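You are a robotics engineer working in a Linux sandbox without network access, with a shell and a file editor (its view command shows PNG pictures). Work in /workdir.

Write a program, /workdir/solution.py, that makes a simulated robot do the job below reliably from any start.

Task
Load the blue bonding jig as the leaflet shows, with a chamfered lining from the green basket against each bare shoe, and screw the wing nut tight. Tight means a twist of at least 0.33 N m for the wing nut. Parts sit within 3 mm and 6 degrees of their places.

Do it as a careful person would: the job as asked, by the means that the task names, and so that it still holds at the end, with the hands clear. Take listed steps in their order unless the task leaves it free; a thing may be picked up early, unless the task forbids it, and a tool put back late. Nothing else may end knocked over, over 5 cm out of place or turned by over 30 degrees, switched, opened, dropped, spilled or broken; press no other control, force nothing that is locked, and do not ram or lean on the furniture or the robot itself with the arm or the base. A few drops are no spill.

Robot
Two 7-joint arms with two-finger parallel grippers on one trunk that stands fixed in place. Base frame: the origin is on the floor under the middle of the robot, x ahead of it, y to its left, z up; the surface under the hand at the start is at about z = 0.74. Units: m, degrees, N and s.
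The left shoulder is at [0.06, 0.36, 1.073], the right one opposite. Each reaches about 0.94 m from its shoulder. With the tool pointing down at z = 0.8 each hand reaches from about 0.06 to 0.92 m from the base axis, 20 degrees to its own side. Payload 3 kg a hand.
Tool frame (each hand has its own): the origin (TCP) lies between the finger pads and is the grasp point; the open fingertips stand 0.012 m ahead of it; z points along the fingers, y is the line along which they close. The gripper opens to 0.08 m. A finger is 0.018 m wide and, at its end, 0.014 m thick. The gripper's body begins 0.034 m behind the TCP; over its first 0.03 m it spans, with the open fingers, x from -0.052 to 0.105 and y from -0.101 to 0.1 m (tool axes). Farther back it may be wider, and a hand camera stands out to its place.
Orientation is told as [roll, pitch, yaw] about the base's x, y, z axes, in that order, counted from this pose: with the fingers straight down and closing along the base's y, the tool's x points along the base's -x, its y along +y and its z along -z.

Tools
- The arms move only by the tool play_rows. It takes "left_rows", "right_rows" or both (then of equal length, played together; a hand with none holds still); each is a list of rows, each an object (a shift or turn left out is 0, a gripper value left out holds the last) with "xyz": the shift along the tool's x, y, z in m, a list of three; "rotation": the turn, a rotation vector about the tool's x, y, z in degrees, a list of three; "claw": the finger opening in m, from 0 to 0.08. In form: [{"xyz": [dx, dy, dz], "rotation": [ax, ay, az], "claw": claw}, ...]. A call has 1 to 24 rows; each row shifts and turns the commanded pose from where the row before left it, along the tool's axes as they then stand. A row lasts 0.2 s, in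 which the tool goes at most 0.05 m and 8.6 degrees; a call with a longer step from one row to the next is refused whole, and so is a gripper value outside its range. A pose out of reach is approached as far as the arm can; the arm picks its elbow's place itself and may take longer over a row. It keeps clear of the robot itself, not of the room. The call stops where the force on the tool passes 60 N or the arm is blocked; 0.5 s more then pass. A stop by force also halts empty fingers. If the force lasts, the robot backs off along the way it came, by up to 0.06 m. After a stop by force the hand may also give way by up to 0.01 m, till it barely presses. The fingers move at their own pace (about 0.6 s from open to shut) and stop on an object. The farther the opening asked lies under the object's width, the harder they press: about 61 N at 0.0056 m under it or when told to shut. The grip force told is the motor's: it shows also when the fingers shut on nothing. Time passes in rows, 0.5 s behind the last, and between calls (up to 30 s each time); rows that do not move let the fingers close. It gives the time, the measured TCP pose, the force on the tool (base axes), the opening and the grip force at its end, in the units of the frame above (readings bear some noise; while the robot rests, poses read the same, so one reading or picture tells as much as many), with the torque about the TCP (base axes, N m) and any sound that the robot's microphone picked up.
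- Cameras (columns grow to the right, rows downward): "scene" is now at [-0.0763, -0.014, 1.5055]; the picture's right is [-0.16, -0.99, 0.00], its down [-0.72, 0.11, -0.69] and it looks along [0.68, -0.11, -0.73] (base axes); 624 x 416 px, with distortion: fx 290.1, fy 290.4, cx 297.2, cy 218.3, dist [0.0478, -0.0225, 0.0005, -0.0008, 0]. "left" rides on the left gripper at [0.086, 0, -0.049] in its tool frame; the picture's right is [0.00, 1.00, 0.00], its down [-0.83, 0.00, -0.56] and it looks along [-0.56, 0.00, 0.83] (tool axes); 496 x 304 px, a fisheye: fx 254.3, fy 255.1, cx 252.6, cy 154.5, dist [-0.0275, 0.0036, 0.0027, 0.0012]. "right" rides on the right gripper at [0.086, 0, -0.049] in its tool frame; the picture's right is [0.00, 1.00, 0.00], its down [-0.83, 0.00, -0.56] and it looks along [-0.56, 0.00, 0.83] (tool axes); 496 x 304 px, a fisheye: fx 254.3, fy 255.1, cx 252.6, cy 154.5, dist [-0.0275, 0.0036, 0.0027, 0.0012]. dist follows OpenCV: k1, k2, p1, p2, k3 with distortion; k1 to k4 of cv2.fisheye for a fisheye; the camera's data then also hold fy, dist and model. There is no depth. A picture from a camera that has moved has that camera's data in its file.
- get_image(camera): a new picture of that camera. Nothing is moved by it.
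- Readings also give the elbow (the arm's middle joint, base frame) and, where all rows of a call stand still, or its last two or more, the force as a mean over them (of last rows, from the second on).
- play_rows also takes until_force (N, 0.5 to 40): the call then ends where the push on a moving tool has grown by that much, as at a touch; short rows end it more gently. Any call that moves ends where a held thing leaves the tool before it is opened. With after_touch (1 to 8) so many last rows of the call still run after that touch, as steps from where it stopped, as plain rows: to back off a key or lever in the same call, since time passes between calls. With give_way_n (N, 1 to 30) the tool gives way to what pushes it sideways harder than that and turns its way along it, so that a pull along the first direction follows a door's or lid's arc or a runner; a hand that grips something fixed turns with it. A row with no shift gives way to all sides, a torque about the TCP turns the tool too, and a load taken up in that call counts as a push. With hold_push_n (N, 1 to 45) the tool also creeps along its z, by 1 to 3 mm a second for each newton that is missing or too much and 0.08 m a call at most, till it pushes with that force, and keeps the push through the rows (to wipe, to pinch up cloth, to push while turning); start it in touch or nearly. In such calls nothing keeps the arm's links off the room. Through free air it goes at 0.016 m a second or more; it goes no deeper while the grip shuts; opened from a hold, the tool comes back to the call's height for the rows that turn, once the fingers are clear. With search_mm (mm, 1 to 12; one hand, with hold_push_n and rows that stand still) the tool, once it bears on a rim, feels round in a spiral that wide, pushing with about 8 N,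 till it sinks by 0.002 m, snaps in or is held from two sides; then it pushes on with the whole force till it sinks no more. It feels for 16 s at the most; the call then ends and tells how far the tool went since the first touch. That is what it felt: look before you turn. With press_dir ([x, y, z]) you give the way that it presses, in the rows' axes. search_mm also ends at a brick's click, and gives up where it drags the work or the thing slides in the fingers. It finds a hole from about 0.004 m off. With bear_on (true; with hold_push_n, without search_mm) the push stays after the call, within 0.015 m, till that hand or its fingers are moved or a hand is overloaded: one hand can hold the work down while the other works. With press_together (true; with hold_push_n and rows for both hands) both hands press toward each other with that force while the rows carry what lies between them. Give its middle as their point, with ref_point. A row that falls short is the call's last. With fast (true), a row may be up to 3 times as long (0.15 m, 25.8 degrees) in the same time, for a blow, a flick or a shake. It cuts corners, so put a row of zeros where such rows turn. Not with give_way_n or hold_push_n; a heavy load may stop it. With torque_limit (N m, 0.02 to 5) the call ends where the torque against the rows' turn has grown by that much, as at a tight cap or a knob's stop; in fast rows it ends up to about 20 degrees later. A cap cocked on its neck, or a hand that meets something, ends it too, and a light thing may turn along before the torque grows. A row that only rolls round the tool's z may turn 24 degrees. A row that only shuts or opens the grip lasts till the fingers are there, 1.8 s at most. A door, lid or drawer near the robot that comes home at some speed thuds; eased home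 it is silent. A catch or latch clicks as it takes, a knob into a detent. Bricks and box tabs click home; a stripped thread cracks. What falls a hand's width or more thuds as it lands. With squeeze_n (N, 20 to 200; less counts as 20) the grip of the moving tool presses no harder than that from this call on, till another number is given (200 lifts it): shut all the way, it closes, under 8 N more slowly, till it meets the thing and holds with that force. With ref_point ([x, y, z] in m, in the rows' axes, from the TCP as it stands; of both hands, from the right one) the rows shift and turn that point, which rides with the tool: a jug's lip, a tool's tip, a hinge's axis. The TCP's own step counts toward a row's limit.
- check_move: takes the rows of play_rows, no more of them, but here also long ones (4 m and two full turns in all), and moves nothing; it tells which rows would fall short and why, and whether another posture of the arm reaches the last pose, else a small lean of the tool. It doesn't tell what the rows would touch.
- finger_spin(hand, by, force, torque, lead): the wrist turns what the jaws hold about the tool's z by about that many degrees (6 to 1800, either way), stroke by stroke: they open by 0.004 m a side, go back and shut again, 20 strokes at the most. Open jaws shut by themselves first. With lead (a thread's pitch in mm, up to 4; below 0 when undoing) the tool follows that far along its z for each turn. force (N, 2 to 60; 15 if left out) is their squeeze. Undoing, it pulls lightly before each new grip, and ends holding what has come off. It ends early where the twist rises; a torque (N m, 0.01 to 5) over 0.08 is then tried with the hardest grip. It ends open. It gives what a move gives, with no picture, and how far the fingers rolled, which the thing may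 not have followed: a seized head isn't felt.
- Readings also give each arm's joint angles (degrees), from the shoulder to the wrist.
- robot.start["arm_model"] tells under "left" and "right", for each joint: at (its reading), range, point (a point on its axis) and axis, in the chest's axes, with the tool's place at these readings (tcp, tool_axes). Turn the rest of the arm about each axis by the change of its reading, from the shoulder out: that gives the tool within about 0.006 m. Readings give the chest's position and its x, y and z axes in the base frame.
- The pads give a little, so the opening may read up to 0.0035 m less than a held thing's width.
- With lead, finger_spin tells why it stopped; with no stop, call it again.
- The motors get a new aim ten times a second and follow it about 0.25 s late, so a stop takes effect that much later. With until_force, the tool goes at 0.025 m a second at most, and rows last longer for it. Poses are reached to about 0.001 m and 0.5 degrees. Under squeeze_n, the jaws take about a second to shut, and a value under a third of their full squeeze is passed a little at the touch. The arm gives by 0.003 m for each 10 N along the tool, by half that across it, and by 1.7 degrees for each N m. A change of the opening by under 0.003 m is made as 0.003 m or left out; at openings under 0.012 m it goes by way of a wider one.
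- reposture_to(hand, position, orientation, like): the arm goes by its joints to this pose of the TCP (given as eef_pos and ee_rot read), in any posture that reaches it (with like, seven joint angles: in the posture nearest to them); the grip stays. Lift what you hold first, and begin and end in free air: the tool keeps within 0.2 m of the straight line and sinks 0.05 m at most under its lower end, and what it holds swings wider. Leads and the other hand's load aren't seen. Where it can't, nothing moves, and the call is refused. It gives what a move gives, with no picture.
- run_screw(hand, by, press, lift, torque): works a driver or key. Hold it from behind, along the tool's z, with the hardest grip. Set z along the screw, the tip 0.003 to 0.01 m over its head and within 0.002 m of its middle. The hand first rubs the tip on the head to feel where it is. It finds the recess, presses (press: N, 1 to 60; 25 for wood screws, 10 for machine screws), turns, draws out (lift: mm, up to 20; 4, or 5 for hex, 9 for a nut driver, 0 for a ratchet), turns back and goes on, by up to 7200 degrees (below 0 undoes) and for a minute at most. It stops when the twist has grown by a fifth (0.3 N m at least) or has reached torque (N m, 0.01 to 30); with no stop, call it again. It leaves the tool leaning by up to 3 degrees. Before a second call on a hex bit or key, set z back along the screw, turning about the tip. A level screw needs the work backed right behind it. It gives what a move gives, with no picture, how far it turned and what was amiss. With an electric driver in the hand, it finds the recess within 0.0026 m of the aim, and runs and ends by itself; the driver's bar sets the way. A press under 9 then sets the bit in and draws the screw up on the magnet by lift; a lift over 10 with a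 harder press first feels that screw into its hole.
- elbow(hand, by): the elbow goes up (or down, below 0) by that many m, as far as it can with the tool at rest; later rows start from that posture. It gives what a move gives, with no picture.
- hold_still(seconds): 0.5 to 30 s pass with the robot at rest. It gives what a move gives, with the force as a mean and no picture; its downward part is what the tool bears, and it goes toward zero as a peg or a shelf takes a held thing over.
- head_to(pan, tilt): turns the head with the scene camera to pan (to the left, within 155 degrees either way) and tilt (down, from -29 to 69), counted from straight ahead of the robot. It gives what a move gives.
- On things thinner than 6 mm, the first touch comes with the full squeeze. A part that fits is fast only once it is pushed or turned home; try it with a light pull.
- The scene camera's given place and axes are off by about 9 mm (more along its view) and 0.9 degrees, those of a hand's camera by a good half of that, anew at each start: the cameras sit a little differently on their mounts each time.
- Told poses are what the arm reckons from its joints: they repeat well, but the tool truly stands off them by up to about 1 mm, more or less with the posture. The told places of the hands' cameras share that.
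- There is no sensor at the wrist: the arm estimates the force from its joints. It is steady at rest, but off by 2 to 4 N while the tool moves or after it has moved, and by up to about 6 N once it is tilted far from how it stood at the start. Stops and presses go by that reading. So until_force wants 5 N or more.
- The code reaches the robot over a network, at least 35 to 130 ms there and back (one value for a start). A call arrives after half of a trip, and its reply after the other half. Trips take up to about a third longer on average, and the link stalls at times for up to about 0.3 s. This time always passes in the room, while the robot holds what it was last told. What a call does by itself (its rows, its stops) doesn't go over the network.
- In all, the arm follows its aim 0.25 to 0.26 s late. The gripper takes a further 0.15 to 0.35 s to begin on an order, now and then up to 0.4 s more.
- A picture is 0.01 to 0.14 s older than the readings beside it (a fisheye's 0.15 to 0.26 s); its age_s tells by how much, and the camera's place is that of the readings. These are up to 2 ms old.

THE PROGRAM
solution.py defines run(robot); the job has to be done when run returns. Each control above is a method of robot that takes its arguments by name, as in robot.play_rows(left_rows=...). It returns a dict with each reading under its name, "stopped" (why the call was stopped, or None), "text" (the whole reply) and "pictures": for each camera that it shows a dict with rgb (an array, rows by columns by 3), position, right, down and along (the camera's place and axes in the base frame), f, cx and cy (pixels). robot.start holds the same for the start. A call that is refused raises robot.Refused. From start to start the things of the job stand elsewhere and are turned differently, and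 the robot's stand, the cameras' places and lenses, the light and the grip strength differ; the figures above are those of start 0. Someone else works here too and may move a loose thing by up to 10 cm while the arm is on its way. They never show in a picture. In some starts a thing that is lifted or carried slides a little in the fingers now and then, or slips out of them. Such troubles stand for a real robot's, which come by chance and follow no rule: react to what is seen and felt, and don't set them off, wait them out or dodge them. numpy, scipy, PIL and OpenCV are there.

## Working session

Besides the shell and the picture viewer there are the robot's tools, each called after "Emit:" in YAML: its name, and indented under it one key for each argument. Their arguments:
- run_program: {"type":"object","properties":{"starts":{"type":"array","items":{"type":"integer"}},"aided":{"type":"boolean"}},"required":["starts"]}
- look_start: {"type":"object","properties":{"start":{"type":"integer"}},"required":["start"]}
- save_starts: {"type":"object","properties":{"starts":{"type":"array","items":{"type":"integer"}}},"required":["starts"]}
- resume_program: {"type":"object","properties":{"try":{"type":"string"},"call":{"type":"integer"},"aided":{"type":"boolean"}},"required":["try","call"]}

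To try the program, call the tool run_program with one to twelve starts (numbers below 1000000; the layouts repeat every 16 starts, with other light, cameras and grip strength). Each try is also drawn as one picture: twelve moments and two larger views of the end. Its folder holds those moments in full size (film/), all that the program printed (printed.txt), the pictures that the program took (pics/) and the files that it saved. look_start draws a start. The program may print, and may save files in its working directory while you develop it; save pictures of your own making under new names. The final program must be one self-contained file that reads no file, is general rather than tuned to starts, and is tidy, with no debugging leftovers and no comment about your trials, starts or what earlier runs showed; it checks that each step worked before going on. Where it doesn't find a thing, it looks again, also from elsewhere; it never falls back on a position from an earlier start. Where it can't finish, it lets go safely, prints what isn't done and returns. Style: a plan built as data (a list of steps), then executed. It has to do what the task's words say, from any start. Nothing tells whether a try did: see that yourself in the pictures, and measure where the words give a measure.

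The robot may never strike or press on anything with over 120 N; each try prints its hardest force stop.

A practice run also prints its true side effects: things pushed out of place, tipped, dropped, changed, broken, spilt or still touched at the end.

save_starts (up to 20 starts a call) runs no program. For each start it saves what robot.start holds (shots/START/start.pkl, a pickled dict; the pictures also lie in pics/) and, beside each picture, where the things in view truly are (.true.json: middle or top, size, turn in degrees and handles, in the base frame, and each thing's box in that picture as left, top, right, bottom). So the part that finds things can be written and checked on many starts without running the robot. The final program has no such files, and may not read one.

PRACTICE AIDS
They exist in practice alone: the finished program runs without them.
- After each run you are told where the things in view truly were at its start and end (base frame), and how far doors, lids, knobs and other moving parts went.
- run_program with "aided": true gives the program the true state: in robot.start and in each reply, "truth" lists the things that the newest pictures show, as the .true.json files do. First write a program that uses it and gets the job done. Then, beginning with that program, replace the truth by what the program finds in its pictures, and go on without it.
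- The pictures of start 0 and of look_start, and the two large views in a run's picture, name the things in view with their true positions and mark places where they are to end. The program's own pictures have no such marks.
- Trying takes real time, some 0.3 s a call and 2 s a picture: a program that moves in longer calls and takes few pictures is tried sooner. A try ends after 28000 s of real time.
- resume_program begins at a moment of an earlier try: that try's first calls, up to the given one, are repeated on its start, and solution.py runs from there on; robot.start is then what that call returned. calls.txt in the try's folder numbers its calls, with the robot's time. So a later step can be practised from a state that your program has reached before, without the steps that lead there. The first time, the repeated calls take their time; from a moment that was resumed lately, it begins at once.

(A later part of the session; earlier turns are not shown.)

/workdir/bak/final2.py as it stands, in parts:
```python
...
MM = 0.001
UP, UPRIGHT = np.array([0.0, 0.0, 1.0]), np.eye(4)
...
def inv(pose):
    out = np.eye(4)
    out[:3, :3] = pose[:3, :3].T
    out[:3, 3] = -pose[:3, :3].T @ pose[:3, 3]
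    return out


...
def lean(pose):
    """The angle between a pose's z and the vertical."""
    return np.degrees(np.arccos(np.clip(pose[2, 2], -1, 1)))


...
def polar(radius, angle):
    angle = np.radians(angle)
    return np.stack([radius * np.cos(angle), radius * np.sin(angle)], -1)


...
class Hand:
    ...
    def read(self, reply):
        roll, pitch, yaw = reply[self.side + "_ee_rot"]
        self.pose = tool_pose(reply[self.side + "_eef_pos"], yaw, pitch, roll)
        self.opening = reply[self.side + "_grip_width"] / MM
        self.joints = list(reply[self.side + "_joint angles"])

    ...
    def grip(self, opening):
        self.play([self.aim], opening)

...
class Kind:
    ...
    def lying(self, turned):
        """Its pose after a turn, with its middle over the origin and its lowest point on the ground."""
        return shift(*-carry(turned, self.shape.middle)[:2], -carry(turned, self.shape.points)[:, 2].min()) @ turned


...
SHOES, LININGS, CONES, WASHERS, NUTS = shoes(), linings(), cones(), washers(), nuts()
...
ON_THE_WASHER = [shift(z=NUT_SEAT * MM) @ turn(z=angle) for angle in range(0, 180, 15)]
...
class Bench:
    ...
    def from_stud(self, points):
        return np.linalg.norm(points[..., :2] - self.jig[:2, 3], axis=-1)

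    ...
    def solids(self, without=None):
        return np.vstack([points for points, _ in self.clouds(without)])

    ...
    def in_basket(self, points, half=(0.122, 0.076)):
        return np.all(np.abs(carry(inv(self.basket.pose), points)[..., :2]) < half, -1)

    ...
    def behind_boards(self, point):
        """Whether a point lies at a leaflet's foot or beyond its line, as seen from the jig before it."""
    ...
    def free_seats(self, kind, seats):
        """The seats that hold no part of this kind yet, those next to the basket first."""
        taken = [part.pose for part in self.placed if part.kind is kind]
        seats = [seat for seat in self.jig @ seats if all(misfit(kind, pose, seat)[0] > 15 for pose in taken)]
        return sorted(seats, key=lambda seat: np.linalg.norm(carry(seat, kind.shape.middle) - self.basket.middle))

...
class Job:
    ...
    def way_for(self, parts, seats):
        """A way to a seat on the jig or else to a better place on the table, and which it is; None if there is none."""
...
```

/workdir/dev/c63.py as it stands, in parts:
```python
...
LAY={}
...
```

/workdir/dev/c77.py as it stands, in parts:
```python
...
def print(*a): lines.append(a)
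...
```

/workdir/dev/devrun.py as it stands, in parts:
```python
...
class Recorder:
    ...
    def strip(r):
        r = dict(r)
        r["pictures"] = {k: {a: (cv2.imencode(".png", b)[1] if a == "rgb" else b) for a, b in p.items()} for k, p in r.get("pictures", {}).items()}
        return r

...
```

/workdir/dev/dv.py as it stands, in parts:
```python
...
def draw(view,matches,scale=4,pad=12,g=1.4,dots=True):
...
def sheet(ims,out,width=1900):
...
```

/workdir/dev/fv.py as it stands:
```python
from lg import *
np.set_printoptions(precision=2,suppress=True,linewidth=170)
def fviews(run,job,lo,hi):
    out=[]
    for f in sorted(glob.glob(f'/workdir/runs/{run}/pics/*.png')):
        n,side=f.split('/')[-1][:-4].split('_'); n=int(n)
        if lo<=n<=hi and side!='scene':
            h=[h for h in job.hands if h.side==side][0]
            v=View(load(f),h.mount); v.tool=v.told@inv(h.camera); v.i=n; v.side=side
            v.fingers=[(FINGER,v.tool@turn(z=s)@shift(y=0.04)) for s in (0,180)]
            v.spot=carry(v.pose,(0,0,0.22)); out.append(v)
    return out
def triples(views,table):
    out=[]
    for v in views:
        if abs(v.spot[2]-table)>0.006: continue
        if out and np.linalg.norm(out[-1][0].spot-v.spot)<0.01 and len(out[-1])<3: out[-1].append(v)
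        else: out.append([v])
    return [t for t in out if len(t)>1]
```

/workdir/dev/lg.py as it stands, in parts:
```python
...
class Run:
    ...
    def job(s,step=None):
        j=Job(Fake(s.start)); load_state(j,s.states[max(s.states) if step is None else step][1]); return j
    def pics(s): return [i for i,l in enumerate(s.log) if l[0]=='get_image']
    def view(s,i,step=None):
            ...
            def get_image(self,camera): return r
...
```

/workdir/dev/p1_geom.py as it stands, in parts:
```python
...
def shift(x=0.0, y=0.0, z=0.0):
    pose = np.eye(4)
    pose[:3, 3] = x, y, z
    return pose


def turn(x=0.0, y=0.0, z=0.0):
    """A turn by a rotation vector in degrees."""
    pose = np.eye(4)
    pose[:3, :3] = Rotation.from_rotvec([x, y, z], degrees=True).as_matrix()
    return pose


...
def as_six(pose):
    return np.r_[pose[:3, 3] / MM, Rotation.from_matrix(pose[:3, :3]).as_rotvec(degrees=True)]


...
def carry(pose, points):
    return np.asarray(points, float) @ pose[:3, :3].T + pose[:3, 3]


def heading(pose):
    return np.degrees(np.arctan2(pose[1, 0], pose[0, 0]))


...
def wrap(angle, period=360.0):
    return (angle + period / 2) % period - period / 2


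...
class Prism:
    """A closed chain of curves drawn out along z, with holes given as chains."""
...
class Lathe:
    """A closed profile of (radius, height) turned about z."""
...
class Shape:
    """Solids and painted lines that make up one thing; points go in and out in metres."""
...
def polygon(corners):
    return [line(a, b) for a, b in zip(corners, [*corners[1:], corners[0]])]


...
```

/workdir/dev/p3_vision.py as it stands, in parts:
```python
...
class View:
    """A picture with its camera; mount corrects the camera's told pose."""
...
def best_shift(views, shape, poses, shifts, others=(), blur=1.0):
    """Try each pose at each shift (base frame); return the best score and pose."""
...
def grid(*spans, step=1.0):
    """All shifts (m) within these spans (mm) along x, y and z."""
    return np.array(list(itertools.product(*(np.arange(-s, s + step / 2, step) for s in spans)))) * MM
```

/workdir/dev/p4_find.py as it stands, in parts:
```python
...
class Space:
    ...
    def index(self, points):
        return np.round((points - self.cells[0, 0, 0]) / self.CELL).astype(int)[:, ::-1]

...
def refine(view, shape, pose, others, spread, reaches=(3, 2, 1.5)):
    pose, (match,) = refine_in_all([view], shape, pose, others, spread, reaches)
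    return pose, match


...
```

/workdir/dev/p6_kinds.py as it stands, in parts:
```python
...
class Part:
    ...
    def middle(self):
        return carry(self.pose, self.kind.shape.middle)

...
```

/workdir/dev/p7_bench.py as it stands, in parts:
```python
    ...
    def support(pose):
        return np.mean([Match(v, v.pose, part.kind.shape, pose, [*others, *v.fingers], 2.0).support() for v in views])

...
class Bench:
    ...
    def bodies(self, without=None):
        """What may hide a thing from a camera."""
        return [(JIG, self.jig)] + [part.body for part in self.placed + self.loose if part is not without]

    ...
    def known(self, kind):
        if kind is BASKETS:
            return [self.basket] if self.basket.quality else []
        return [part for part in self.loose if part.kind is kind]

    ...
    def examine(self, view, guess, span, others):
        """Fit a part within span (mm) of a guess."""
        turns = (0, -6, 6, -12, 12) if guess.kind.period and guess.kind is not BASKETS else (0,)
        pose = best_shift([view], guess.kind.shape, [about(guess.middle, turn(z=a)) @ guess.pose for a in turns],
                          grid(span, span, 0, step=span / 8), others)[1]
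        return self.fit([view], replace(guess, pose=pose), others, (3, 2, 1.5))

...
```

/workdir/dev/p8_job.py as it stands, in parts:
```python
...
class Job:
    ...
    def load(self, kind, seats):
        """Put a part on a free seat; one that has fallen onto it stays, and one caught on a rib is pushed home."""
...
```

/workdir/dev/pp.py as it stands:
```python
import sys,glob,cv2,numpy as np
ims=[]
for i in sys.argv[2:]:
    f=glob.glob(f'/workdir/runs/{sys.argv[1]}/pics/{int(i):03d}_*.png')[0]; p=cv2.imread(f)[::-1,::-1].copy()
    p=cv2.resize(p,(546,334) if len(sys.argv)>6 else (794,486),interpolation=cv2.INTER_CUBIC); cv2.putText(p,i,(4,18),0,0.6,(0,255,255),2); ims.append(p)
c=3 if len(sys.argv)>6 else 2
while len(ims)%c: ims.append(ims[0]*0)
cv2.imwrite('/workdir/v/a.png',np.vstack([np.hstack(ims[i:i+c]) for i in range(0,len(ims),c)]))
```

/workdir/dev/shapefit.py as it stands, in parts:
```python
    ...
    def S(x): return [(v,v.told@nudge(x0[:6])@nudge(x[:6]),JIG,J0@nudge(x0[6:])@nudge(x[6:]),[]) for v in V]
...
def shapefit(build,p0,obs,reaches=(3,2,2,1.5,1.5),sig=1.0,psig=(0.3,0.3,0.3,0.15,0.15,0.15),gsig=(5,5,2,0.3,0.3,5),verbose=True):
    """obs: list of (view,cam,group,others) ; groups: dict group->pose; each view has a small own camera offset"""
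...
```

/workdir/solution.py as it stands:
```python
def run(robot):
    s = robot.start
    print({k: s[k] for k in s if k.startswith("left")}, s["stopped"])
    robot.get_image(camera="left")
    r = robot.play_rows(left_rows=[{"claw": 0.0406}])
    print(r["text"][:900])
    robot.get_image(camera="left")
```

Emit:
resume_program:
  try: "061_start118"
  call: 290

```text
start 118: the program ran to its end; ended at 638 s after 3 calls; force stops 0; side effects: none; picture: runs/063_start118/film.png
truly, at the start (base frame, m): clamp ring middle [0.879, -0.067, 0.741], turned 138.0 degrees; spreader cone middle [0.696, 0.143, 0.747], turned 25.0 degrees; chamfered lining middle [0.478, 0.173, 0.747], turned 42.0 degrees; bare clutch shoe middle [0.672, -0.178, 0.744], turned -41.0 degrees; chamfered lining middle [0.508, 0.221, 0.747], turned 49.0 degrees; bare clutch shoe middle [0.768, -0.123, 0.744], turned 40.0 degrees; chamfered lining middle [0.552, 0.255, 0.747], turned 56.0 degrees; bare clutch shoe middle [0.805, -0.298, 0.744], turned 115.0 degrees; thick washer middle [0.516, -0.043, 0.748], turned 161.0 degrees; wing nut middle [0.854, 0.048, 0.745], turned -112.0 degrees; green basket middle [0.512, 0.219, 0.772], turned 48.0 degrees; washer rest middle [0.516, -0.043, 0.74], turned -19.0 degrees; leaflet middle [0.89, 0.273, 0.866], turned -52.0 degrees
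truly, at the end (base frame, m): clamp ring middle [0.658, 0.016, 0.755], turned 96.0 degrees; spreader cone middle [0.658, 0.017, 0.768], turned 13.0 degrees; chamfered lining middle [0.627, -0.017, 0.757], turned -133.0 degrees; bare clutch shoe middle [0.69, 0.009, 0.758], turned -12.0 degrees; chamfered lining middle [0.645, 0.062, 0.757], turned 106.0 degrees; bare clutch shoe middle [0.637, -0.007, 0.758], turned -133.0 degrees; bare clutch shoe middle [0.649, 0.048, 0.758], turned 107.0 degrees; thick washer middle [0.659, 0.016, 0.783], turned 119.0 degrees; wing nut middle [0.936, 0.039, 0.745], turned -82.0 degrees; leaflet middle [0.89, 0.273, 0.866], turned -52.0 degrees; red-taped bundle middle [0.906, -0.229, 0.744], turned -55.0 degrees; blue-taped bundle middle [1.029, -0.179, 0.744], turned -52.0 degrees; washer rest middle [0.516, -0.043, 0.74], turned -19.0 degrees; green basket middle [0.512, 0.218, 0.772], turned 48.0 degrees; brown mailer left inner wall middle [0.954, -0.331, 0.735], turned to 0.0 degrees (shut 90.0, open 0.0); brown mailer left lid wing middle [1.131, -0.255, 0.735], turned to 0.0 degrees (shut 90.0, open 0.0)
truly, parts that move: door lever turns from 0 (shut) to 40 (open) degrees: -0 at the start, -0 to -0 on the way, -0 at the end; door turns from 0 (shut) to 100 (open) degrees: 0 at the start, 0 to 0 on the way, 0 at the end; brown mailer left inner wall turns from 90 (shut) to 0 (open) degrees: 0 at the start, 0 to 0 on the way, 0 at the end; brown mailer left wall top turns from 90 (shut) to 0 (open) degrees: 0 at the start, 0 to 0 on the way, 0 at the end; brown mailer left front ear turns from 90 (shut) to 0 (open) degrees: -0 at the start, -0 to -0 on the way, -0 at the end; brown mailer left outer wall turns from 90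 (shut) to 0 (open) degrees: 0 at the start, 0 to 0 on the way, 0 at the end; brown mailer left back ear turns from 90 (shut) to 0 (open) degrees: 0 at the start, 0 to 0 on the way, 0 at the end; brown mailer left lid wing turns from 90 (shut) to 0 (open) degrees: 0 at the start, 0 to 0 on the way, 0 at the end
{'left_eef_pos': [0.8539, 0.0468, 0.7589], 'left_ee_rot': [5.0, -29.8, -17.1], 'left_ft_force': [1.2, -0.8, 3.4], 'left_moment': [0.01, 0.48, -0.15], 'left_grip_width': 0.0597, 'left_grasp_force': 0.1, 'left_joint angles': [28.7, 75.5, -11.7, 54.4, 1.8, 21.9, 11.4], 'left_elbow': [0.354, 0.2182, 1.0741], "left joints allow a turn about the tool's z of": [240.0, -120.0]} None
time: 637.7
left_eef_pos: [0.8539, 0.0467, 0.7592]
left_ee_rot: [5.0, -29.8, -17.1]
left_ft_force: [1.1, -0.9, 3.5]
left_mean force: [1.16, -0.82, 3.55]
left_moment: [0.02, 0.49, -0.15]
left_grip_width: 0.0409
left_grasp_force: 0.0
left_joint angles: [28.7, 75.5, -11.7, 54.4, 1.8, 21.9, 11.4]
left_elbow: [0.354, 0.2182, 1.0741]
right_eef_pos: [0.3019, -0.6598, 1.08]
right_ee_rot: [0.0, 0.0, -50.0]
right_ft_force: [1.0, 0.7, -0.1]
right_mean force: [0.91, 0.73, -0.12]
right_moment: [0.06, -0.06, 0.01]
right_grip_width: 0.08
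right_grasp_force: 0.0
right_joint angles: [6.9, -47.0, -49.7, 144.0, -35.4, 74.1, 29.1]
right_elbow: [-0.1261, -0.446, 1.3282]
left joints allow a turn about the tool's z of: [240.0, -120.0]
chest position: [0.0001, 0.0, 1.0729]
chest axes: [[1.0, 0.0, 0.0], [0.0, 1.0, 0.0], [0.0, 0.0, 1.0]]
head pan, tilt: [0.3, 45.6]
```

```bash
cd /workdir; cp bak/final2.py solution.py; ls runs/063_start118/pics | tail -6; python dev/pp.py 063_start118 $(ls runs/063_start118/pics/*left.png | tail -2 | sed 's/.*\/\([0-9]*\)_left.png/\1/')
```

```text
337_left.json
337_left.png
339_left.json
339_left.png
```

View /workdir/v/a.png

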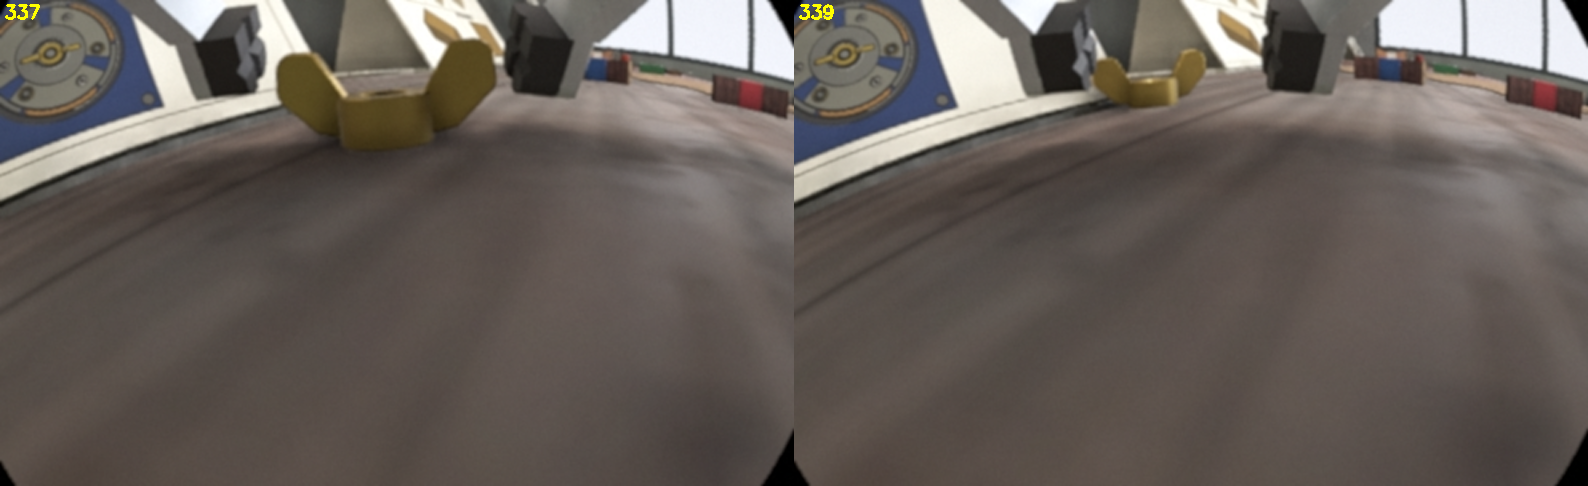

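```bash
cd /workdir; python - <<'E'
import glob,re,collections
st=collections.defaultdict(list)
for f in sorted(glob.glob('runs/0[3-6]*/dbg.txt')):
    last=None
    for l in open(f):
        m=re.match(r'DBG choose (\w+) \[(.*)\] ([\d.]+) lean (\d+) (\d+) (\d+) (\d+)',l)
        if m: last=m
        m=re.match(r'DBG width ([\d.]+)',l)
        if m and last:
            op=float(last[3])
            if op in (58,60,62): st[(op,tuple(round(float(x)) for x in last[2].split()),int(last[4])//10*10,int(last[6]))].append((f[5:8]+f[14:17].strip('/d'),round(float(m[1]))))
            last=None
for k in sorted(st):
    v=st[k]; print(k,len(v),[x for x in v if not 45<x[1]<52])
E
python - <<'E'
import cv2
p=cv2.imread('/workdir/runs/061_start118/pics/331_left.png')[::-1,::-1][0:75,90:400]
cv2.imwrite('/workdir/v/a.png',cv2.convertScaleAbs(cv2.resize(p,None,fx=4.5,fy=4.5,interpolation=cv2.INTER_CUBIC),alpha=1.8))
E
```

```text
(58.0, (0, 0, 10), 0, 16) 1 []
(58.0, (0, 0, 10), 0, 24) 1 []
(58.0, (0, 4, 9), 0, 8) 1 []
(60.0, (0, 1, 11), 0, 16) 1 []
(60.0, (0, 2, 11), 0, 30) 2 []
(60.0, (0, 2, 11), 0, 38) 1 []
(62.0, (0, 0, 8), 0, 0) 9 []
```

View /workdir/v/a.png

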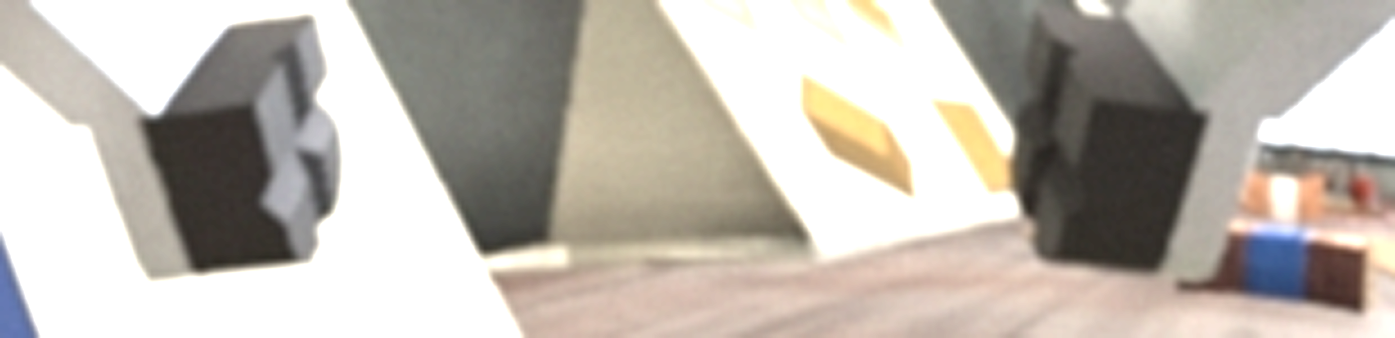

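```bash
cd /workdir/dev; export OMP_NUM_THREADS=1 OPENBLAS_NUM_THREADS=1; cat > c86.py <<'E'
from fv import *
r=Run('062_start118'); j=r.job(12); b=j.bench; b.placed.pop(); b.loose=[]
true=shift(0.854,0.048,b.table)@turn(z=-112); ims=[]
for v in fviews('061_start118',j,329,331):
    v.fingers=[(FINGER,v.tool@turn(z=s)@shift(y=0.03)) for s in (0,180)]
    p=b.examine(v,Part(NUTS,true),10,b.bodies()); print(v.i,round(p.quality,2),as_six(inv(true)@p.pose))
    for a in (-12,-6,0,6,12):
        sc,pose=best_shift([v],NUT,[true@turn(z=a)],grid(10,10,0,step=1.25),b.bodies())
        pose,m=refine(v,NUT,pose,b.bodies(),Part(NUTS,true).freedom)
        pose2,m2=refine(v,NUT,pose,b.bodies(),[3,3,3,1,1,10],(3,2,1.5,1.5))
        print('  ',a,round(sc,2),round(m.support(),2),as_six(inv(true)@pose),round(m2.support(),2),as_six(inv(true)@pose2))
        if a in (0,): ims+= [draw(v,[m],scale=5)]
sheet(ims,'/workdir/v/a.png')
E
python c86.py
```

```text
329 1.6 [ 0.3  -0.92 -0.21 -0.    0.   -0.41]
   -12 0.46 0.6 [ 0.07 -0.95 -0.27 -0.    0.   -7.49] 0.66 [ 0.08 -0.22 -0.74 -0.13  0.53 -4.37]
   -6 0.51 0.62 [ 0.22 -0.87 -0.22 -0.    0.   -5.7 ] 0.68 [ 0.08 -0.12 -0.81 -0.08  0.57 -4.09]
   0 0.56 0.64 [ 0.3  -0.92 -0.21 -0.    0.   -0.41] 0.69 [ 0.12  0.64 -1.36  0.37  0.57 -2.18]
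   6 0.53 0.58 [ 0.25 -0.74 -0.31 -0.    0.    5.66] 0.67 [ 0.24  0.87 -1.51  0.53  0.23  3.65]
   12 0.45 0.52 [ 0.17 -0.9  -0.23 -0.    0.    8.53] 0.59 [ 0.1  -0.26 -0.71 -0.04  0.19  6.69]
331 1.59 [ 0.46 -1.16 -0.07 -0.    0.   -2.77]
   -12 0.48 0.68 [ 0.06 -1.11 -0.09  0.   -0.   -8.05] 0.71 [ 0.17 -0.47 -0.34  0.25  0.21 -5.26]
   -6 0.52 0.68 [ 0.29 -0.92 -0.15 -0.    0.   -5.46] 0.71 [ 0.17 -0.48 -0.34  0.22  0.23 -5.07]
   0 0.52 0.63 [ 0.46 -1.16 -0.07 -0.    0.   -2.77] 0.69 [ 0.19 -0.53 -0.32  0.2   0.27 -4.71]
   6 0.49 0.61 [ 0.57 -1.24 -0.05 -0.    0.    2.4 ] 0.63 [ 0.48 -1.5   0.02 -0.19  0.54  0.69]
   12 0.42 0.53 [ 0.99 -0.88 -0.2   0.    0.    5.32] 0.63 [ 0.47 -1.39 -0.02 -0.12  0.56  0.53]
```

View /workdir/v/a.png

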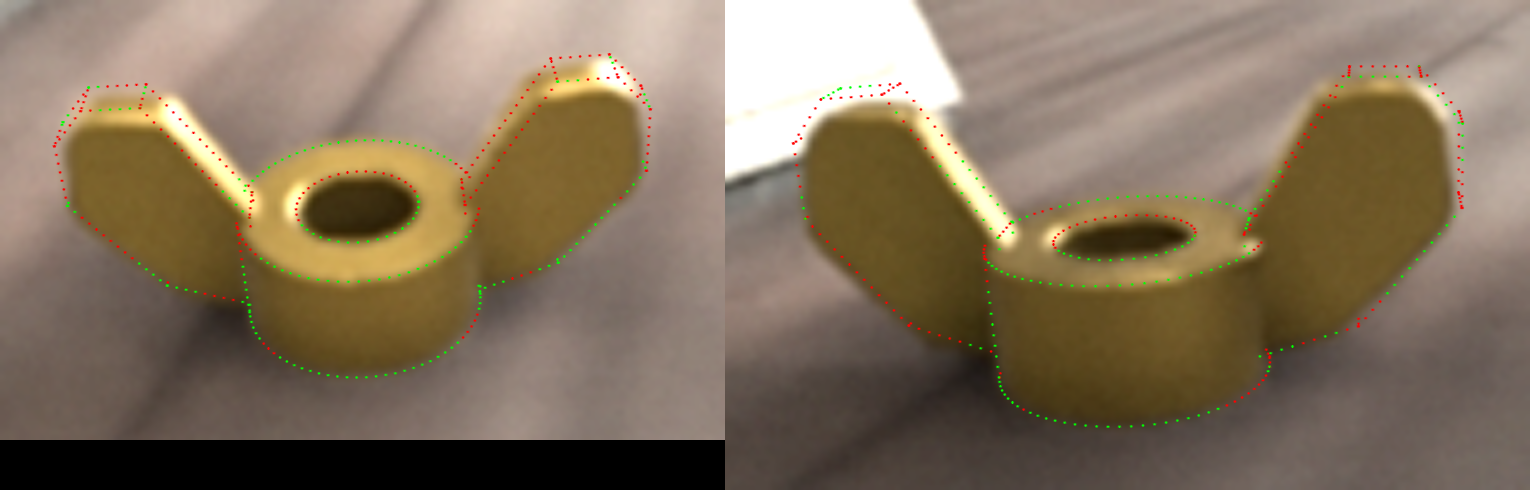

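```bash
cd /workdir/dev; cat shapefit.py; ls ../runs | sed -n '60,400p' | tr '\n' ' ' | cut -c1-1900; ls ../shots | tr '\n' ' '; ls ../shots/2 ../shots/2/pics; python -c "
import json,glob
print(json.load(open(glob.glob('/workdir/shots/2/pics/*scene.true.json')[0]))[:1] if isinstance(json.load(open(glob.glob('/workdir/shots/2/pics/*scene.true.json')[0])),list) else str(json.load(open(glob.glob('/workdir/shots/2/pics/*scene.true.json')[0])))[:600])"; ls ../runs/062_start118/pics | head -8
```

```text
from dv import *
def maskf(v):
    v.usable[228:,:180]=0; v.usable[228:,325:]=0; return v
def calib(fs,J0):
    V=[maskf(View(load(x))) for x in fs]
    P=[]
    for v in V:
        sc,p=best_shift(v,JIG,[J0@shift(z=dz*MM)@turn(z=a) for dz in (-6,0,6) for a in (-3,0,3)],grid(20,20,0,step=2),blur=2)
        y,m=fit_edges(lambda y:[(v,v.told,JIG,p@nudge(y),[])],[10,10,10,2,2,3],[6,4,3,2]); P.append(inv(v.told)@p@nudge(y))
    r=least_squares(lambda x:np.concatenate([as_six(inv(J0@nudge(x[6:]))@v.told@nudge(x[:6])@p)*[1,1,1,2,2,2] for v,p in zip(V,P)]),np.zeros(12),loss='soft_l1',f_scale=0.5)
    x0=r.x
    def S(x): return [(v,v.told@nudge(x0[:6])@nudge(x[:6]),JIG,J0@nudge(x0[6:])@nudge(x[6:]),[]) for v in V]
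    x,M=fit_edges(S,[5,5,5,1,1,1,20,20,10,1,1,10],[3,2,1.5])
    mount=nudge(x0[:6])@nudge(x[:6]); J=J0@nudge(x0[6:])@nudge(x[6:])
    print('mount',as_six(mount),'jig',as_six(J))
    MM_=[]
    for v in V:
        y,m=fit_edges(lambda y:[(v,v.told@mount,JIG,J@nudge(y),[])],[5,5,5,2,2,2],[2,1.5]); print('  ',y,round(m[0].support(),2)); MM_+=m
        m[0].cam=v.told@mount; m[0].pose=J@nudge(y)
    return mount,J,MM_
def shapefit(build,p0,obs,reaches=(3,2,2,1.5,1.5),sig=1.0,psig=(0.3,0.3,0.3,0.15,0.15,0.15),gsig=(5,5,2,0.3,0.3,5),verbose=True):
    """obs: list of (view,cam,group,others) ; groups: dict group->pose; each view has a small own camera offset"""
    obs,groups=obs; names=list(p0); gk=list(groups)
    p=np.array([p0[k] for k in names],float); n=len(p)
    x=np.zeros(n+6*len(gk)+6*len(obs))
    spread=np.r_[np.full(n,sig),np.tile(gsig,len(gk)),np.tile(psig,len(obs))]
    def pose(x,i):
        g=gk.index(obs[i][2]); return groups[gk[g]]@nudge(x[n+6*g:n+6*g+6])@nudge(x[n+6*len(gk)+6*i:][:6])
    for reach in reaches:
        sh=build(**dict(zip(names,p+x[:n])))
        shs=[build(**dict(zip(names,p+x[:n]+1e-4*e))) for e in np.eye(n)]
        N=np.diag(spread**-2.); b=x/spread**2; M=[]
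        for i,(v,cam,g,oth) in enumerate(obs):
            P=pose(x,i); m=Match(v,cam,sh,P,oth,reach); M.append(m); m.pose=P
            eye=(inv(P)@cam)[:3,3]; pts=sh.edges(eye)[0]; idx=cKDTree(pts).query(m.points)[1]
            e0=m.errors(cam,P); Jc=np.zeros((len(e0),len(x))); base=m.points
            for k,s in enumerate(shs):
                q=s.edges(eye)[0]
                if len(q)!=len(pts): continue
                m.points=q[idx]; Jc[:,k]=np.clip((m.errors(cam,P)-e0)/1e-4,-10,10)
            m.points=base; gi=gk.index(g)
            for k in [*range(n+6*gi,n+6*gi+6),*range(n+6*len(gk)+6*i,n+6*len(gk)+6*i+6)]:
                y=x.copy(); y[k]+=0.01; Jc[:,k]=(m.errors(cam,pose(y,i))-e0)/0.01
            w=m.weights**2/(1+(e0/(0.3*reach))**2)**2
            N+=Jc.T@(Jc*w[:,None]); b+=Jc.T@(w*e0)
        x=x-np.linalg.solve(N,b)
    sd=np.sqrt(np.diag(np.linalg.inv(N)))
    print(' '.join(f'{k}={a:.2f}({s:.2f})' for k,a,s in zip(names,p+x[:n],sd)))
    if verbose:
        for g,k in enumerate(gk): print('  ',k,as_six(groups[k]@nudge(x[n+6*g:n+6*g+6])))
    print('  support',[round(m.support(),2) for m in M])
    return dict(zip(names,p+x[:n])),M
027_start7 027_start9 028_start21 028_start23 028_start24 028_start26 028_start31 028_start32 028_start33 028_start34 028_start35 028_start36 028_start37 028_start38 029_start2 029_start32 029_start38 029_start5 030_start39 030_start40 030_start41 030_start42 030_start43 030_start44 030_start45 030_start46 030_start47 030_start48 031_start39 031_start41 031_start43 031_start46 032_start39 032_start41 032_start43 032_start46 033_start46 034_start46 035_start39 036_start41 037_start41 038_start39 039_start49 039_start50 039_start51 039_start52 039_start53 039_start54 039_start55 039_start56 039_start57 039_start58 039_start59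 039_start60 040_start60 041_start56 042_start56 043_start53 043_start61 043_start62 043_start63 043_start64 043_start65 043_start66 043_start67 044_start62 045_start62 046_start68 046_start69 046_start70 046_start71 046_start72 046_start73 046_start74 046_start75 046_start76 046_start77 047_start69 048_start75 049_start67 049_start75 050_start78 050_start79 050_start80 051_start72 051_start73 051_start75 051_start81 052_start82 052_start83 053_start84 053_start85 053_start86 053_start87 053_start88 053_start89 053_start90 053_start91 054_start100 054_start101 054_start102 054_start103 054_start92 054_start93 054_start94 054_start95 054_start96 054_start97 054_start98 054_start99 055_start101 056_start101 057_start101 058_start104 058_start105 058_start109 058_start112 058_start119 059_start106 059_start107 059_start108 059_start110 059_start111 060_start108 061_start113 061_start114 061_start115 061_start116 061_start117 061_start118 061_start120 061_start121 061_start122 061_start123 061_start124 061_start125 062_start114 062_start118 063_start118 
0 1 10 11 12 13 14 15 2 3 4 5 6 7 8 9 ../shots/2:
pics
start.pkl

../shots/2/pics:
000_left.json
000_left.png
000_left.true.json
000_right.json
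000_right.png
000_right.true.json
000_scene.json
000_scene.png
000_scene.true.json
{'time_s': 0.0, 'things': [{'name': 'clamp ring', 'centre': [0.646, -0.173, 0.745], 'size': [0.122, 0.122, 0.014], 'yaw': 104.0, 'tilt': 0, 'foot_top_z': [0.738, 0.752], 'box': [327, 185, 359, 211]}, {'name': 'spreader cone', 'centre': [0.644, 0.066, 0.751], 'size': [0.058, 0.058, 0.026], 'yaw': -162.0, 'tilt': 0, 'foot_top_z': [0.738, 0.764], 'box': [275, 191, 289, 202]}, {'name': 'chamfered lining', 'centre': [0.406, 0.206, 0.751], 'size': [0.013, 0.059, 0.02], 'yaw': 2.0, 'tilt': 0, 'foot_top_z': [0.741, 0.761], 'box': [228, 243, 246, 250]}, {'name': 'bare clutch shoe', 'centre': [0.527, -0
000_left.json
000_left.png
000_right.json
000_right.png
000_scene.json
000_scene.png
004_scene.json
004_scene.png
```

```bash
cd /workdir/dev; export OMP_NUM_THREADS=1 OPENBLAS_NUM_THREADS=1; cat > c87.py <<'E'
from fv import *
truth={}
for l in range(16):
    for f in glob.glob(f'/workdir/shots/{l}/pics/*.true.json'):
        for t in json.load(open(f))['things']:
            if t['name']=='wing nut': truth[l]=t
print({l:(t['size'],t['yaw']) for l,t in truth.items()})
out=[]
for f in sorted(glob.glob('/workdir/runs/0[3-6]*/log.pkl')):
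    name=f.split('/')[-2]; l=int(name.split('start')[1])%16
    try: r=Run(name)
    except Exception: continue
    if 11 not in r.states or l not in truth or r.states[11][0]+5>len(r.log): continue
    j=r.job(11); b=j.bench
    if not b.known(NUTS): continue
    p=b.known(NUTS)[0]; t=truth[l]
    if np.linalg.norm(p.middle[:2]-t['centre'][:2])>0.004: continue
    true=shift(*p.pose[:3,3])@turn(z=t['yaw'])
    ids=[i for i in r.pics() if i>r.states[11][0]][:2]
    for i in ids:
        v=r.view(i,11)
        if np.linalg.norm(v.tool[:3,3]-p.middle)<0.09 and not any(np.allclose(v.pose,o[2].pose) for o in out): v.rgb=v.rgb.astype(np.uint8); out.append((name,i,v,true,p.pose,ids.index(i)))
print(len(out)); pickle.dump([(n,i,v.__dict__,t,p,k) for n,i,v,t,p,k in out],open('nuts.pkl','wb'))
print('survey yaw err',np.array([wrap(heading(p)-heading(t),180) for n,i,v,t,p,k in out if k==0]).round(1))
E
python c87.py
```

```text
{0: ([0.05, 0.021, 0.023], 95.0), 1: ([0.05, 0.021, 0.023], -39.0), 2: ([0.05, 0.021, 0.023], -56.0), 3: ([0.05, 0.021, 0.023], 39.0), 4: ([0.05, 0.021, 0.023], -4.0), 5: ([0.05, 0.021, 0.023], -47.0), 6: ([0.05, 0.021, 0.023], -112.0), 7: ([0.05, 0.021, 0.023], 146.0), 8: ([0.05, 0.021, 0.023], 124.0), 9: ([0.05, 0.021, 0.023], -176.0), 10: ([0.05, 0.021, 0.023], -40.0), 11: ([0.05, 0.021, 0.023], 30.0), 12: ([0.05, 0.021, 0.023], -91.0), 13: ([0.05, 0.021, 0.023], 8.0), 14: ([0.05, 0.021, 0.023], -50.0), 15: ([0.05, 0.021, 0.023], -76.0)}
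115
survey yaw err [-0.1  1.5 -3.1  0.5 -0.1 -0.4 -1.7 -0.1 -4.3  1.5  2.7  0.1 -0.2 -2.9  5.1  1.1 -0.7  1.8  0.9  2.   1.6 -3.3  0.1 -0.2  0.1  2.3  5.2 -0.4 -4.4  0.4  5.9  1.1 -0.1
 -0.4 -0.4  0.8  0.9  2.  -2.6  0.2  1.  -3.7 -2.4  0.2  2.6  2.3 -3.6 -3.4 -4.6  0.   1.3  1.5 -3.5  0.3  0.3  3.5  0.1 -2.9]
```

```bash
cd /workdir/dev; export OMP_NUM_THREADS=1 OPENBLAS_NUM_THREADS=1; cat > nv.py <<'E'
from fv import *
N=[]
for n,i,d,t,p,k in pickle.load(open('nuts.pkl','rb')):
    v=View.__new__(View); v.__dict__=d; v.rgb=v.rgb.astype(np.float32); v.fingers=[(FINGER,q) for _,q in v.fingers]; N.append((n,i,v,t,p,k))
r=Run('062_start118'); j=r.job(12); true=shift(0.854,0.048,j.bench.table)@turn(z=-112)
for k,v in enumerate(fviews('061_start118',j,329,331)):
    v.fingers=[(FINGER,v.tool@turn(z=s)@shift(y=0.03)) for s in (0,180)]; N.append(('061_118',v.i,v,true,true,k))
def frontal(v,t): e=carry(inv(t),v.pose[:3,3]); return abs(e[1])>abs(e[0])
E
cat > c88.py <<'E'
from nv import *
from shapefit import shapefit
import shapefit as sf
F=[x for x in N if frontal(x[2],x[3])]; S=[x for x in N if not frontal(x[2],x[3])]
print(len(F),len(S))
use=F[-20:]+S[:60:3]
groups={}; obs=[]
for n,i,v,t,p,k in use:
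    pose=best_shift([v],NUT,[t],grid(4,4,0))[1]; pose=refine(v,NUT,pose,[],[3,3,0.4,0.01,0.01,0.01])[0]
    groups[n,i]=pose; obs.append((v,v.pose,(n,i),v.fingers))
def build(z0,x1,z1,x2,z2,x3,z3,x4,z4,x5,z6,t,r,h,ri):
    W=polygon([(9,z0),(x1,z1),(x2,z2),(x3,z3),(x4,z4),(x5,z4),(9,z6)])
    return Shape([Lathe([(ri,0),(r,0),(r,h),(ri,h)])]+[Prism(W,-t,t,place=turn(z=a)@turn(x=90)) for a in (0,180)])
p,M=shapefit(build,dict(z0=1.4,x1=17,z1=4.1,x2=24.3,z2=13,x3=24.2,z3=18.5,x4=21.2,z4=21.7,x5=16.6,z6=11,t=1.8,r=10.3,h=10.3,ri=5.2),(obs,groups),gsig=(3,3,0.5,0.1,0.1,0.4),verbose=False)
sheet([draw(m.view,[m],scale=3,pad=6) for m in M[12:20]+M[20:30]],'/workdir/v/a.png',1700)
E
python c88.py
```

```text
58 59
z0=0.80(0.17) x1=16.66(0.19) z1=3.46(0.19) x2=24.43(0.14) z2=12.13(0.20) x3=23.76(0.11) z3=19.06(0.17) x4=21.31(0.12) z4=21.56(0.07) x5=15.99(0.08) z6=11.33(0.13) t=1.99(0.03) r=10.45(0.02) h=10.12(0.05) ri=5.17(0.02)
  support [0.87, 0.77, 0.78, 0.86, 0.61, 0.92, 0.9, 0.89, 0.88, 0.96, 0.83, 0.13, 0.89, 0.8, 0.88, 0.9, 0.9, 0.87, 0.79, 0.67, 0.94, 0.83, 0.92, 0.9, 0.87, 0.88, 0.86, 0.88, 0.86, 0.81, 0.89, 0.87, 0.82, 0.89, 0.84, 0.81, 0.83, 0.83, 0.86, 0.86]
```

View /workdir/v/a.png

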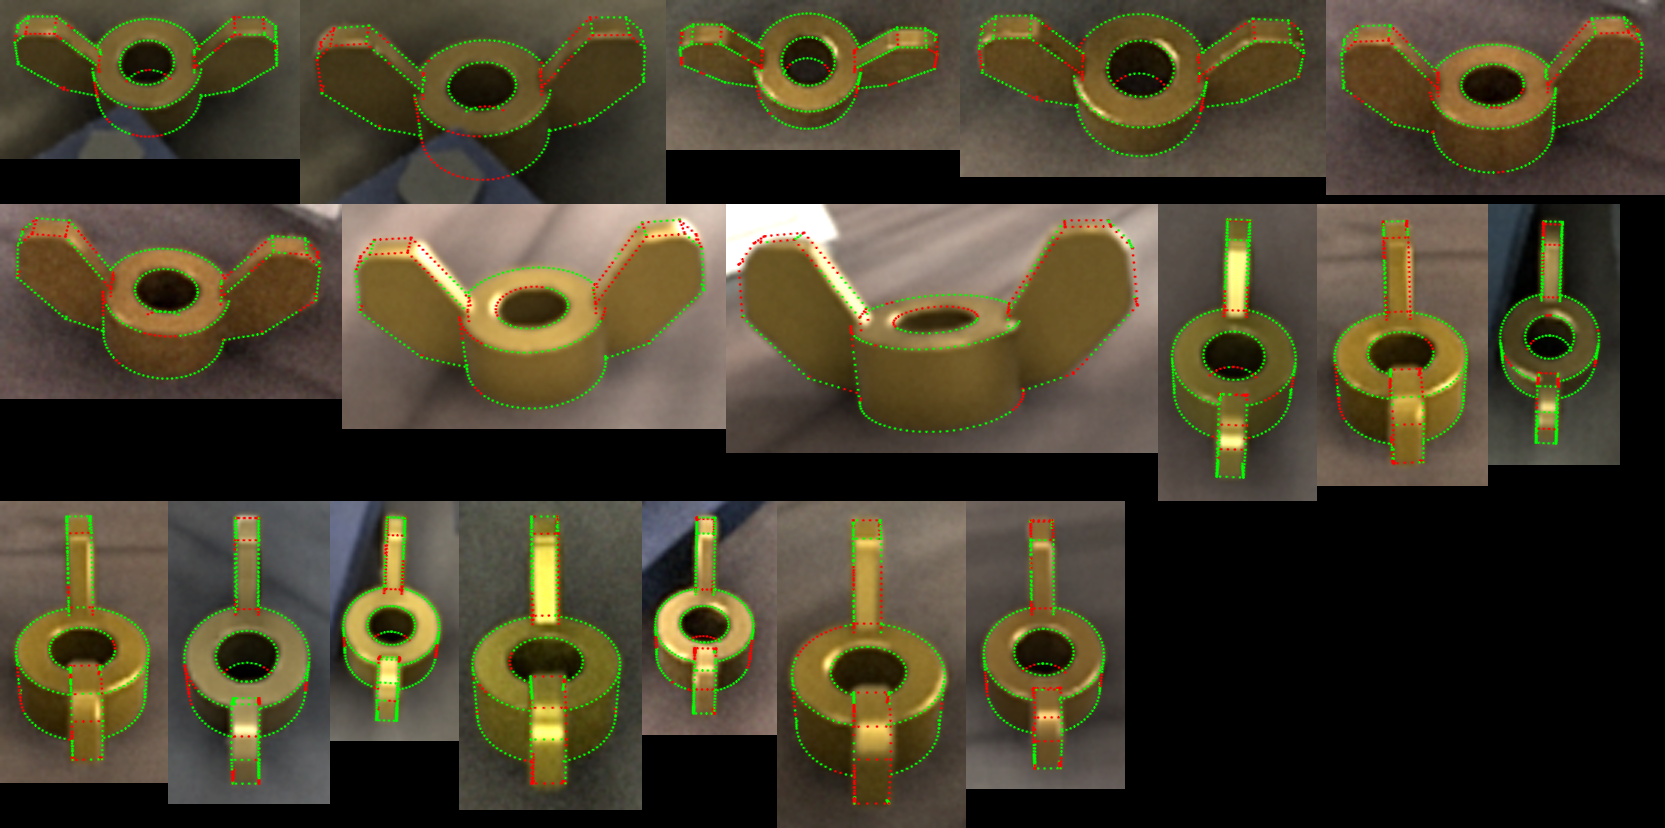

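```bash
cd /workdir; cat > solution.py <<'E'
def run(robot):
    for force in (20, 200):
        r = robot.play_rows(left_rows=[{"claw": 0.0406}], squeeze_n=force)
        print(force, r["time"], r["left_grip_width"], r["left_grasp_force"], r["stopped"])
        robot.get_image(camera="left")
E
```

```text
(no output)
```

Emit:
resume_program:
  try: "061_start118"
  call: 290

```text
start 118: the program ran to its end; ended at 639 s after 4 calls; force stops 0; side effects: none; picture: runs/064_start118/film.png
truly, at the start (base frame, m): clamp ring middle [0.879, -0.067, 0.741], turned 138.0 degrees; spreader cone middle [0.696, 0.143, 0.747], turned 25.0 degrees; chamfered lining middle [0.478, 0.173, 0.747], turned 42.0 degrees; bare clutch shoe middle [0.672, -0.178, 0.744], turned -41.0 degrees; chamfered lining middle [0.508, 0.221, 0.747], turned 49.0 degrees; bare clutch shoe middle [0.768, -0.123, 0.744], turned 40.0 degrees; chamfered lining middle [0.552, 0.255, 0.747], turned 56.0 degrees; bare clutch shoe middle [0.805, -0.298, 0.744], turned 115.0 degrees; thick washer middle [0.516, -0.043, 0.748], turned 161.0 degrees; wing nut middle [0.854, 0.048, 0.745], turned -112.0 degrees; green basket middle [0.512, 0.219, 0.772], turned 48.0 degrees; washer rest middle [0.516, -0.043, 0.74], turned -19.0 degrees; leaflet middle [0.89, 0.273, 0.866], turned -52.0 degrees
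truly, at the end (base frame, m): clamp ring middle [0.658, 0.016, 0.755], turned 96.0 degrees; spreader cone middle [0.658, 0.017, 0.768], turned 13.0 degrees; chamfered lining middle [0.627, -0.017, 0.757], turned -133.0 degrees; bare clutch shoe middle [0.69, 0.009, 0.758], turned -12.0 degrees; chamfered lining middle [0.645, 0.062, 0.757], turned 106.0 degrees; bare clutch shoe middle [0.637, -0.007, 0.758], turned -133.0 degrees; bare clutch shoe middle [0.649, 0.048, 0.758], turned 107.0 degrees; thick washer middle [0.659, 0.016, 0.783], turned 119.0 degrees; wing nut middle [0.963, 0.023, 0.745], turned -126.0 degrees; leaflet middle [0.891, 0.274, 0.866], turned -51.0 degrees; red-taped bundle middle [0.906, -0.229, 0.744], turned -55.0 degrees; blue-taped bundle middle [1.029, -0.179, 0.744], turned -52.0 degrees; washer rest middle [0.516, -0.043, 0.74], turned -19.0 degrees; green basket middle [0.512, 0.218, 0.772], turned 48.0 degrees; brown mailer left inner wall middle [0.954, -0.331, 0.735], turned to 0.0 degrees (shut 90.0, open 0.0); brown mailer left lid wing middle [1.131, -0.255, 0.735], turned to 0.0 degrees (shut 90.0, open 0.0)
truly, parts that move: brown mailer left inner wall turns from 90 (shut) to 0 (open) degrees: 0 at the start, 0 to 0 on the way, 0 at the end; brown mailer left lid wing turns from 90 (shut) to 0 (open) degrees: 0 at the start, 0 to 0 on the way, 0 at the end
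20 637.9 0.0484 18.0 None
200 639.0 0.0386 0.0 stopped in row 1 (left hand): the held thing left the tool; the commanded pose is now the measured one
```

```bash
cd /workdir; cp bak/final2.py solution.py; cd dev; export OMP_NUM_THREADS=1 OPENBLAS_NUM_THREADS=1; cat c63.py | head -30; cat > c89.py <<'E'
from nv import *
import builtins
rng=np.random.default_rng(0); E=[]
b=j.bench; b.loose=[]; b.placed=[]
for n,i,v,t,p,k in N:
    if k or not frontal(v,t): continue
    for a in (-5,5):
        q=b.examine(v,Part(NUTS,t@turn(z=a)),10,[]); E.append((wrap(heading(q.pose)-heading(t),180),q.quality))
E=np.array(E); print(len(E),'yaw rms',np.sqrt(np.mean(E[:,0]**2)).round(2),'worst',np.sort(abs(E[:,0]))[-6:],'quality',np.sort(E[:,1])[:4],E[:,1].mean().round(2),E[-2:,0])
E
cat > c90.py <<'E'
exec(open('c63.py').read().split("def sample")[0])
import builtins, collections
print=lambda *a,**k: None
rng=np.random.default_rng(1); res=[]
for l,n in sorted(LAY.items()):
    j=Run(n).job(11); b=j.bench; nut=b.known(NUTS)[0]; b.loose=[]
    for h in j.hands: h.calibrated=True
    for case in range(6):
        rest=[UPRIGHT,UPRIGHT,UPRIGHT,NUTS.rests[0],NUTS.rests[0],NUTS.rests[1]][case]
        while True:
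            xy=nut.middle[:2]+polar(rng.uniform(0.03,0.1),rng.uniform(0,360)) if case<3 else nut.middle[:2]+rng.uniform(0,.6)*(b.jig[:2,3]-nut.middle[:2])+rng.normal(0,0.025,2)
            yaw=rng.uniform(0,360)
            if cKDTree(b.solids()[:,:2]).query(xy)[0]>0.035 and not b.behind_boards(np.r_[xy,b.table]) and not b.in_basket(np.r_[xy,b.table]) and b.from_stud(xy)>0.09: break
        p=Part(NUTS,shift(*xy,b.table)@NUTS.lying(turn(z=yaw)@rest),1.5); b.loose=[p]
        w=j.way_for([p],b.free_seats(NUTS,ON_THE_WASHER)); b.loose=[]
        if not w: s='none'
        elif w[1]: s='direct'
        else:
            t=carry(inv(w[0].grip.pose),(0,0,0.0122))/MM
            s=f'w{w[0].grip.width:.0f}'+(f'({t[0]:.0f},{12-t[2]:.0f})' if w[0].grip.width>40 else '')+f'>{lean(w[0].seat):.0f}'
        res.append(s)
    builtins.print(l,*res[-6:],flush=True)
E
(python c89.py > o1.txt & python c90.py > o2.txt; wait); cat o1.txt o2.txt
```

```text
# coverage: parts fallen on the table near their pick place or round the jig
exec(open('cs.py').read())
LAY={}
for n in ['043_start%d'%s for s in range(61,68)]+['046_start%d'%s for s in (68,69,70,71,73,74,77)]+['039_start%d'%s for s in (56,59,60)]: LAY[int(n.split('start')[1])%16]=n
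class Stop(Exception): pass
RUNS={}
def sample(seed):
    rng=np.random.default_rng(seed); l=seed%16
    if l not in RUNS: RUNS[l]=Run(LAY[l]); RUNS[l].log=RUNS[l].log[:1]
    r=RUNS[l]; step=8 if seed>=1000 else rng.choice([s for s in (2,3,4,5,6,7,8,9,10,11) if s in r.states]); kind,seats=PLAN[step][2:]
    j=r.job(step); b=j.bench
    near=kind is not LININGS and rng.random()<0.5
    known=b.known(kind); p0=known[rng.integers(len(known))] if known else None
    if p0: b.loose.remove(p0)
    solids=b.solids(); solids=solids[solids[:,2]<b.table+0.07]; tree=cKDTree(solids)
    inside=seed>=1000
    for _ in range(500):
        rests=[UPRIGHT,*kind.rests]+([turn(y=180)] if kind is SHOES else []); rest=rests[rng.integers(len(rests))]
        c=p0.middle[:2]+rng.normal(0,0.04,2) if near else b.jig[:2,3]+polar(rng.uniform(0.085,0.16),rng.uniform(0,360))
        if inside:
            t=kind.lying(turn(z=rng.choice([0,90,180,270])+rng.normal(0,25))@rest); e=carry(t,kind.shape.points); c=rng.normal(0,(0.09,0.055))
            c=np.clip(c,-np.array([0.117,0.071])-e.min(0)[:2],np.array([0.117,0.071])-e.max(0)[:2]); p=Part(kind,b.basket.pose@shift(*c,0)@t,1.5); p.pose[2,3]+=b.table+0.003-p.cloud[:,2].min(); break
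        p=Part(kind,shift(*c,b.table)@kind.lying(turn(z=rng.uniform(0,360))@rest),1.5); cl=p.cloud
        if b.in_basket(cl,(0.119,0.073)).any() or (np.abs(carry(inv(b.jig),cl)[:,:2]).max(1)<0.074)[cl[:,2]<b.jig[2,3]].any() or tree.query(cl)[0].min()<0.0025: continue
        if any(q.overlap(p)>0.02 for q in b.loose): continue
        break
    b.loose.append(p); j.find=lambda kind:[p]
    return j,p,seats,f"{seed} L{l} s{step} {kind.name} {'near' if near else 'jig'} lean {lean(p.pose):.0f} up {p.pose[2,0]:.0f} along {wrap(np.degrees(np.arctan2(*(inv(b.basket.pose)@p.pose)[1::-1,1])),180):.0f} jig{(carry(inv(b.jig),p.middle)[:2]/MM).round()} bas{(carry(inv(b.basket.pose),p.middle)[:2]/MM).round()}"
if __name__=='__main__':
  seeds=eval(sys.argv[1])
58 yaw rms 2.78 worst [ 2.85  3.08  3.14  3.21  5.26 18.1 ] quality [0.   0.   1.45 1.47] 1.71 [ 0.14 -2.18]
0 w20>0 direct direct w49(1,5)>125 w49(-2,4)>125 w10>110
1 w49(0,2)>0 w4>0 w4>0 none none w10>110
2 w20>0 direct direct none w49(3,4)>46 w10>110
3 direct direct direct w49(3,4)>46 w49(1,5)>125 w10>110
4 direct direct direct w49(1,5)>125 w49(3,4)>46 w10>110
5 direct direct direct w49(-2,4)>125 w49(3,4)>46 w10>110
6 w4>0 w4>0 direct w49(-6,5)>125 w49(-3,4)>125 w10>110
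7 direct w49(1,2)>0 w49(-1,2)>0 w49(-1,5)>125 w49(-7,4)>125 w10>110
8 w20>0 direct direct w49(-2,4)>125 w49(3,4)>46 w10>110
9 direct direct direct w49(3,4)>46 w49(3,4)>46 w10>110
10 direct w20>0 w20>0 w49(-2,4)>125 w49(-3,4)>125 w10>110
11 direct direct direct none w49(1,5)>125 w10>110
12 w20>0 w20>0 w4>0 none w49(-3,3)>125 w10>110
13 direct direct w49(-0,3)>0 w49(1,5)>125 w49(3,4)>125 w10>110
14 direct w49(-0,3)>0 direct none w49(1,5)>125 w10>110
15 w4>0 w4>0 w4>0 w49(-3,4)>125 none w10>110
```

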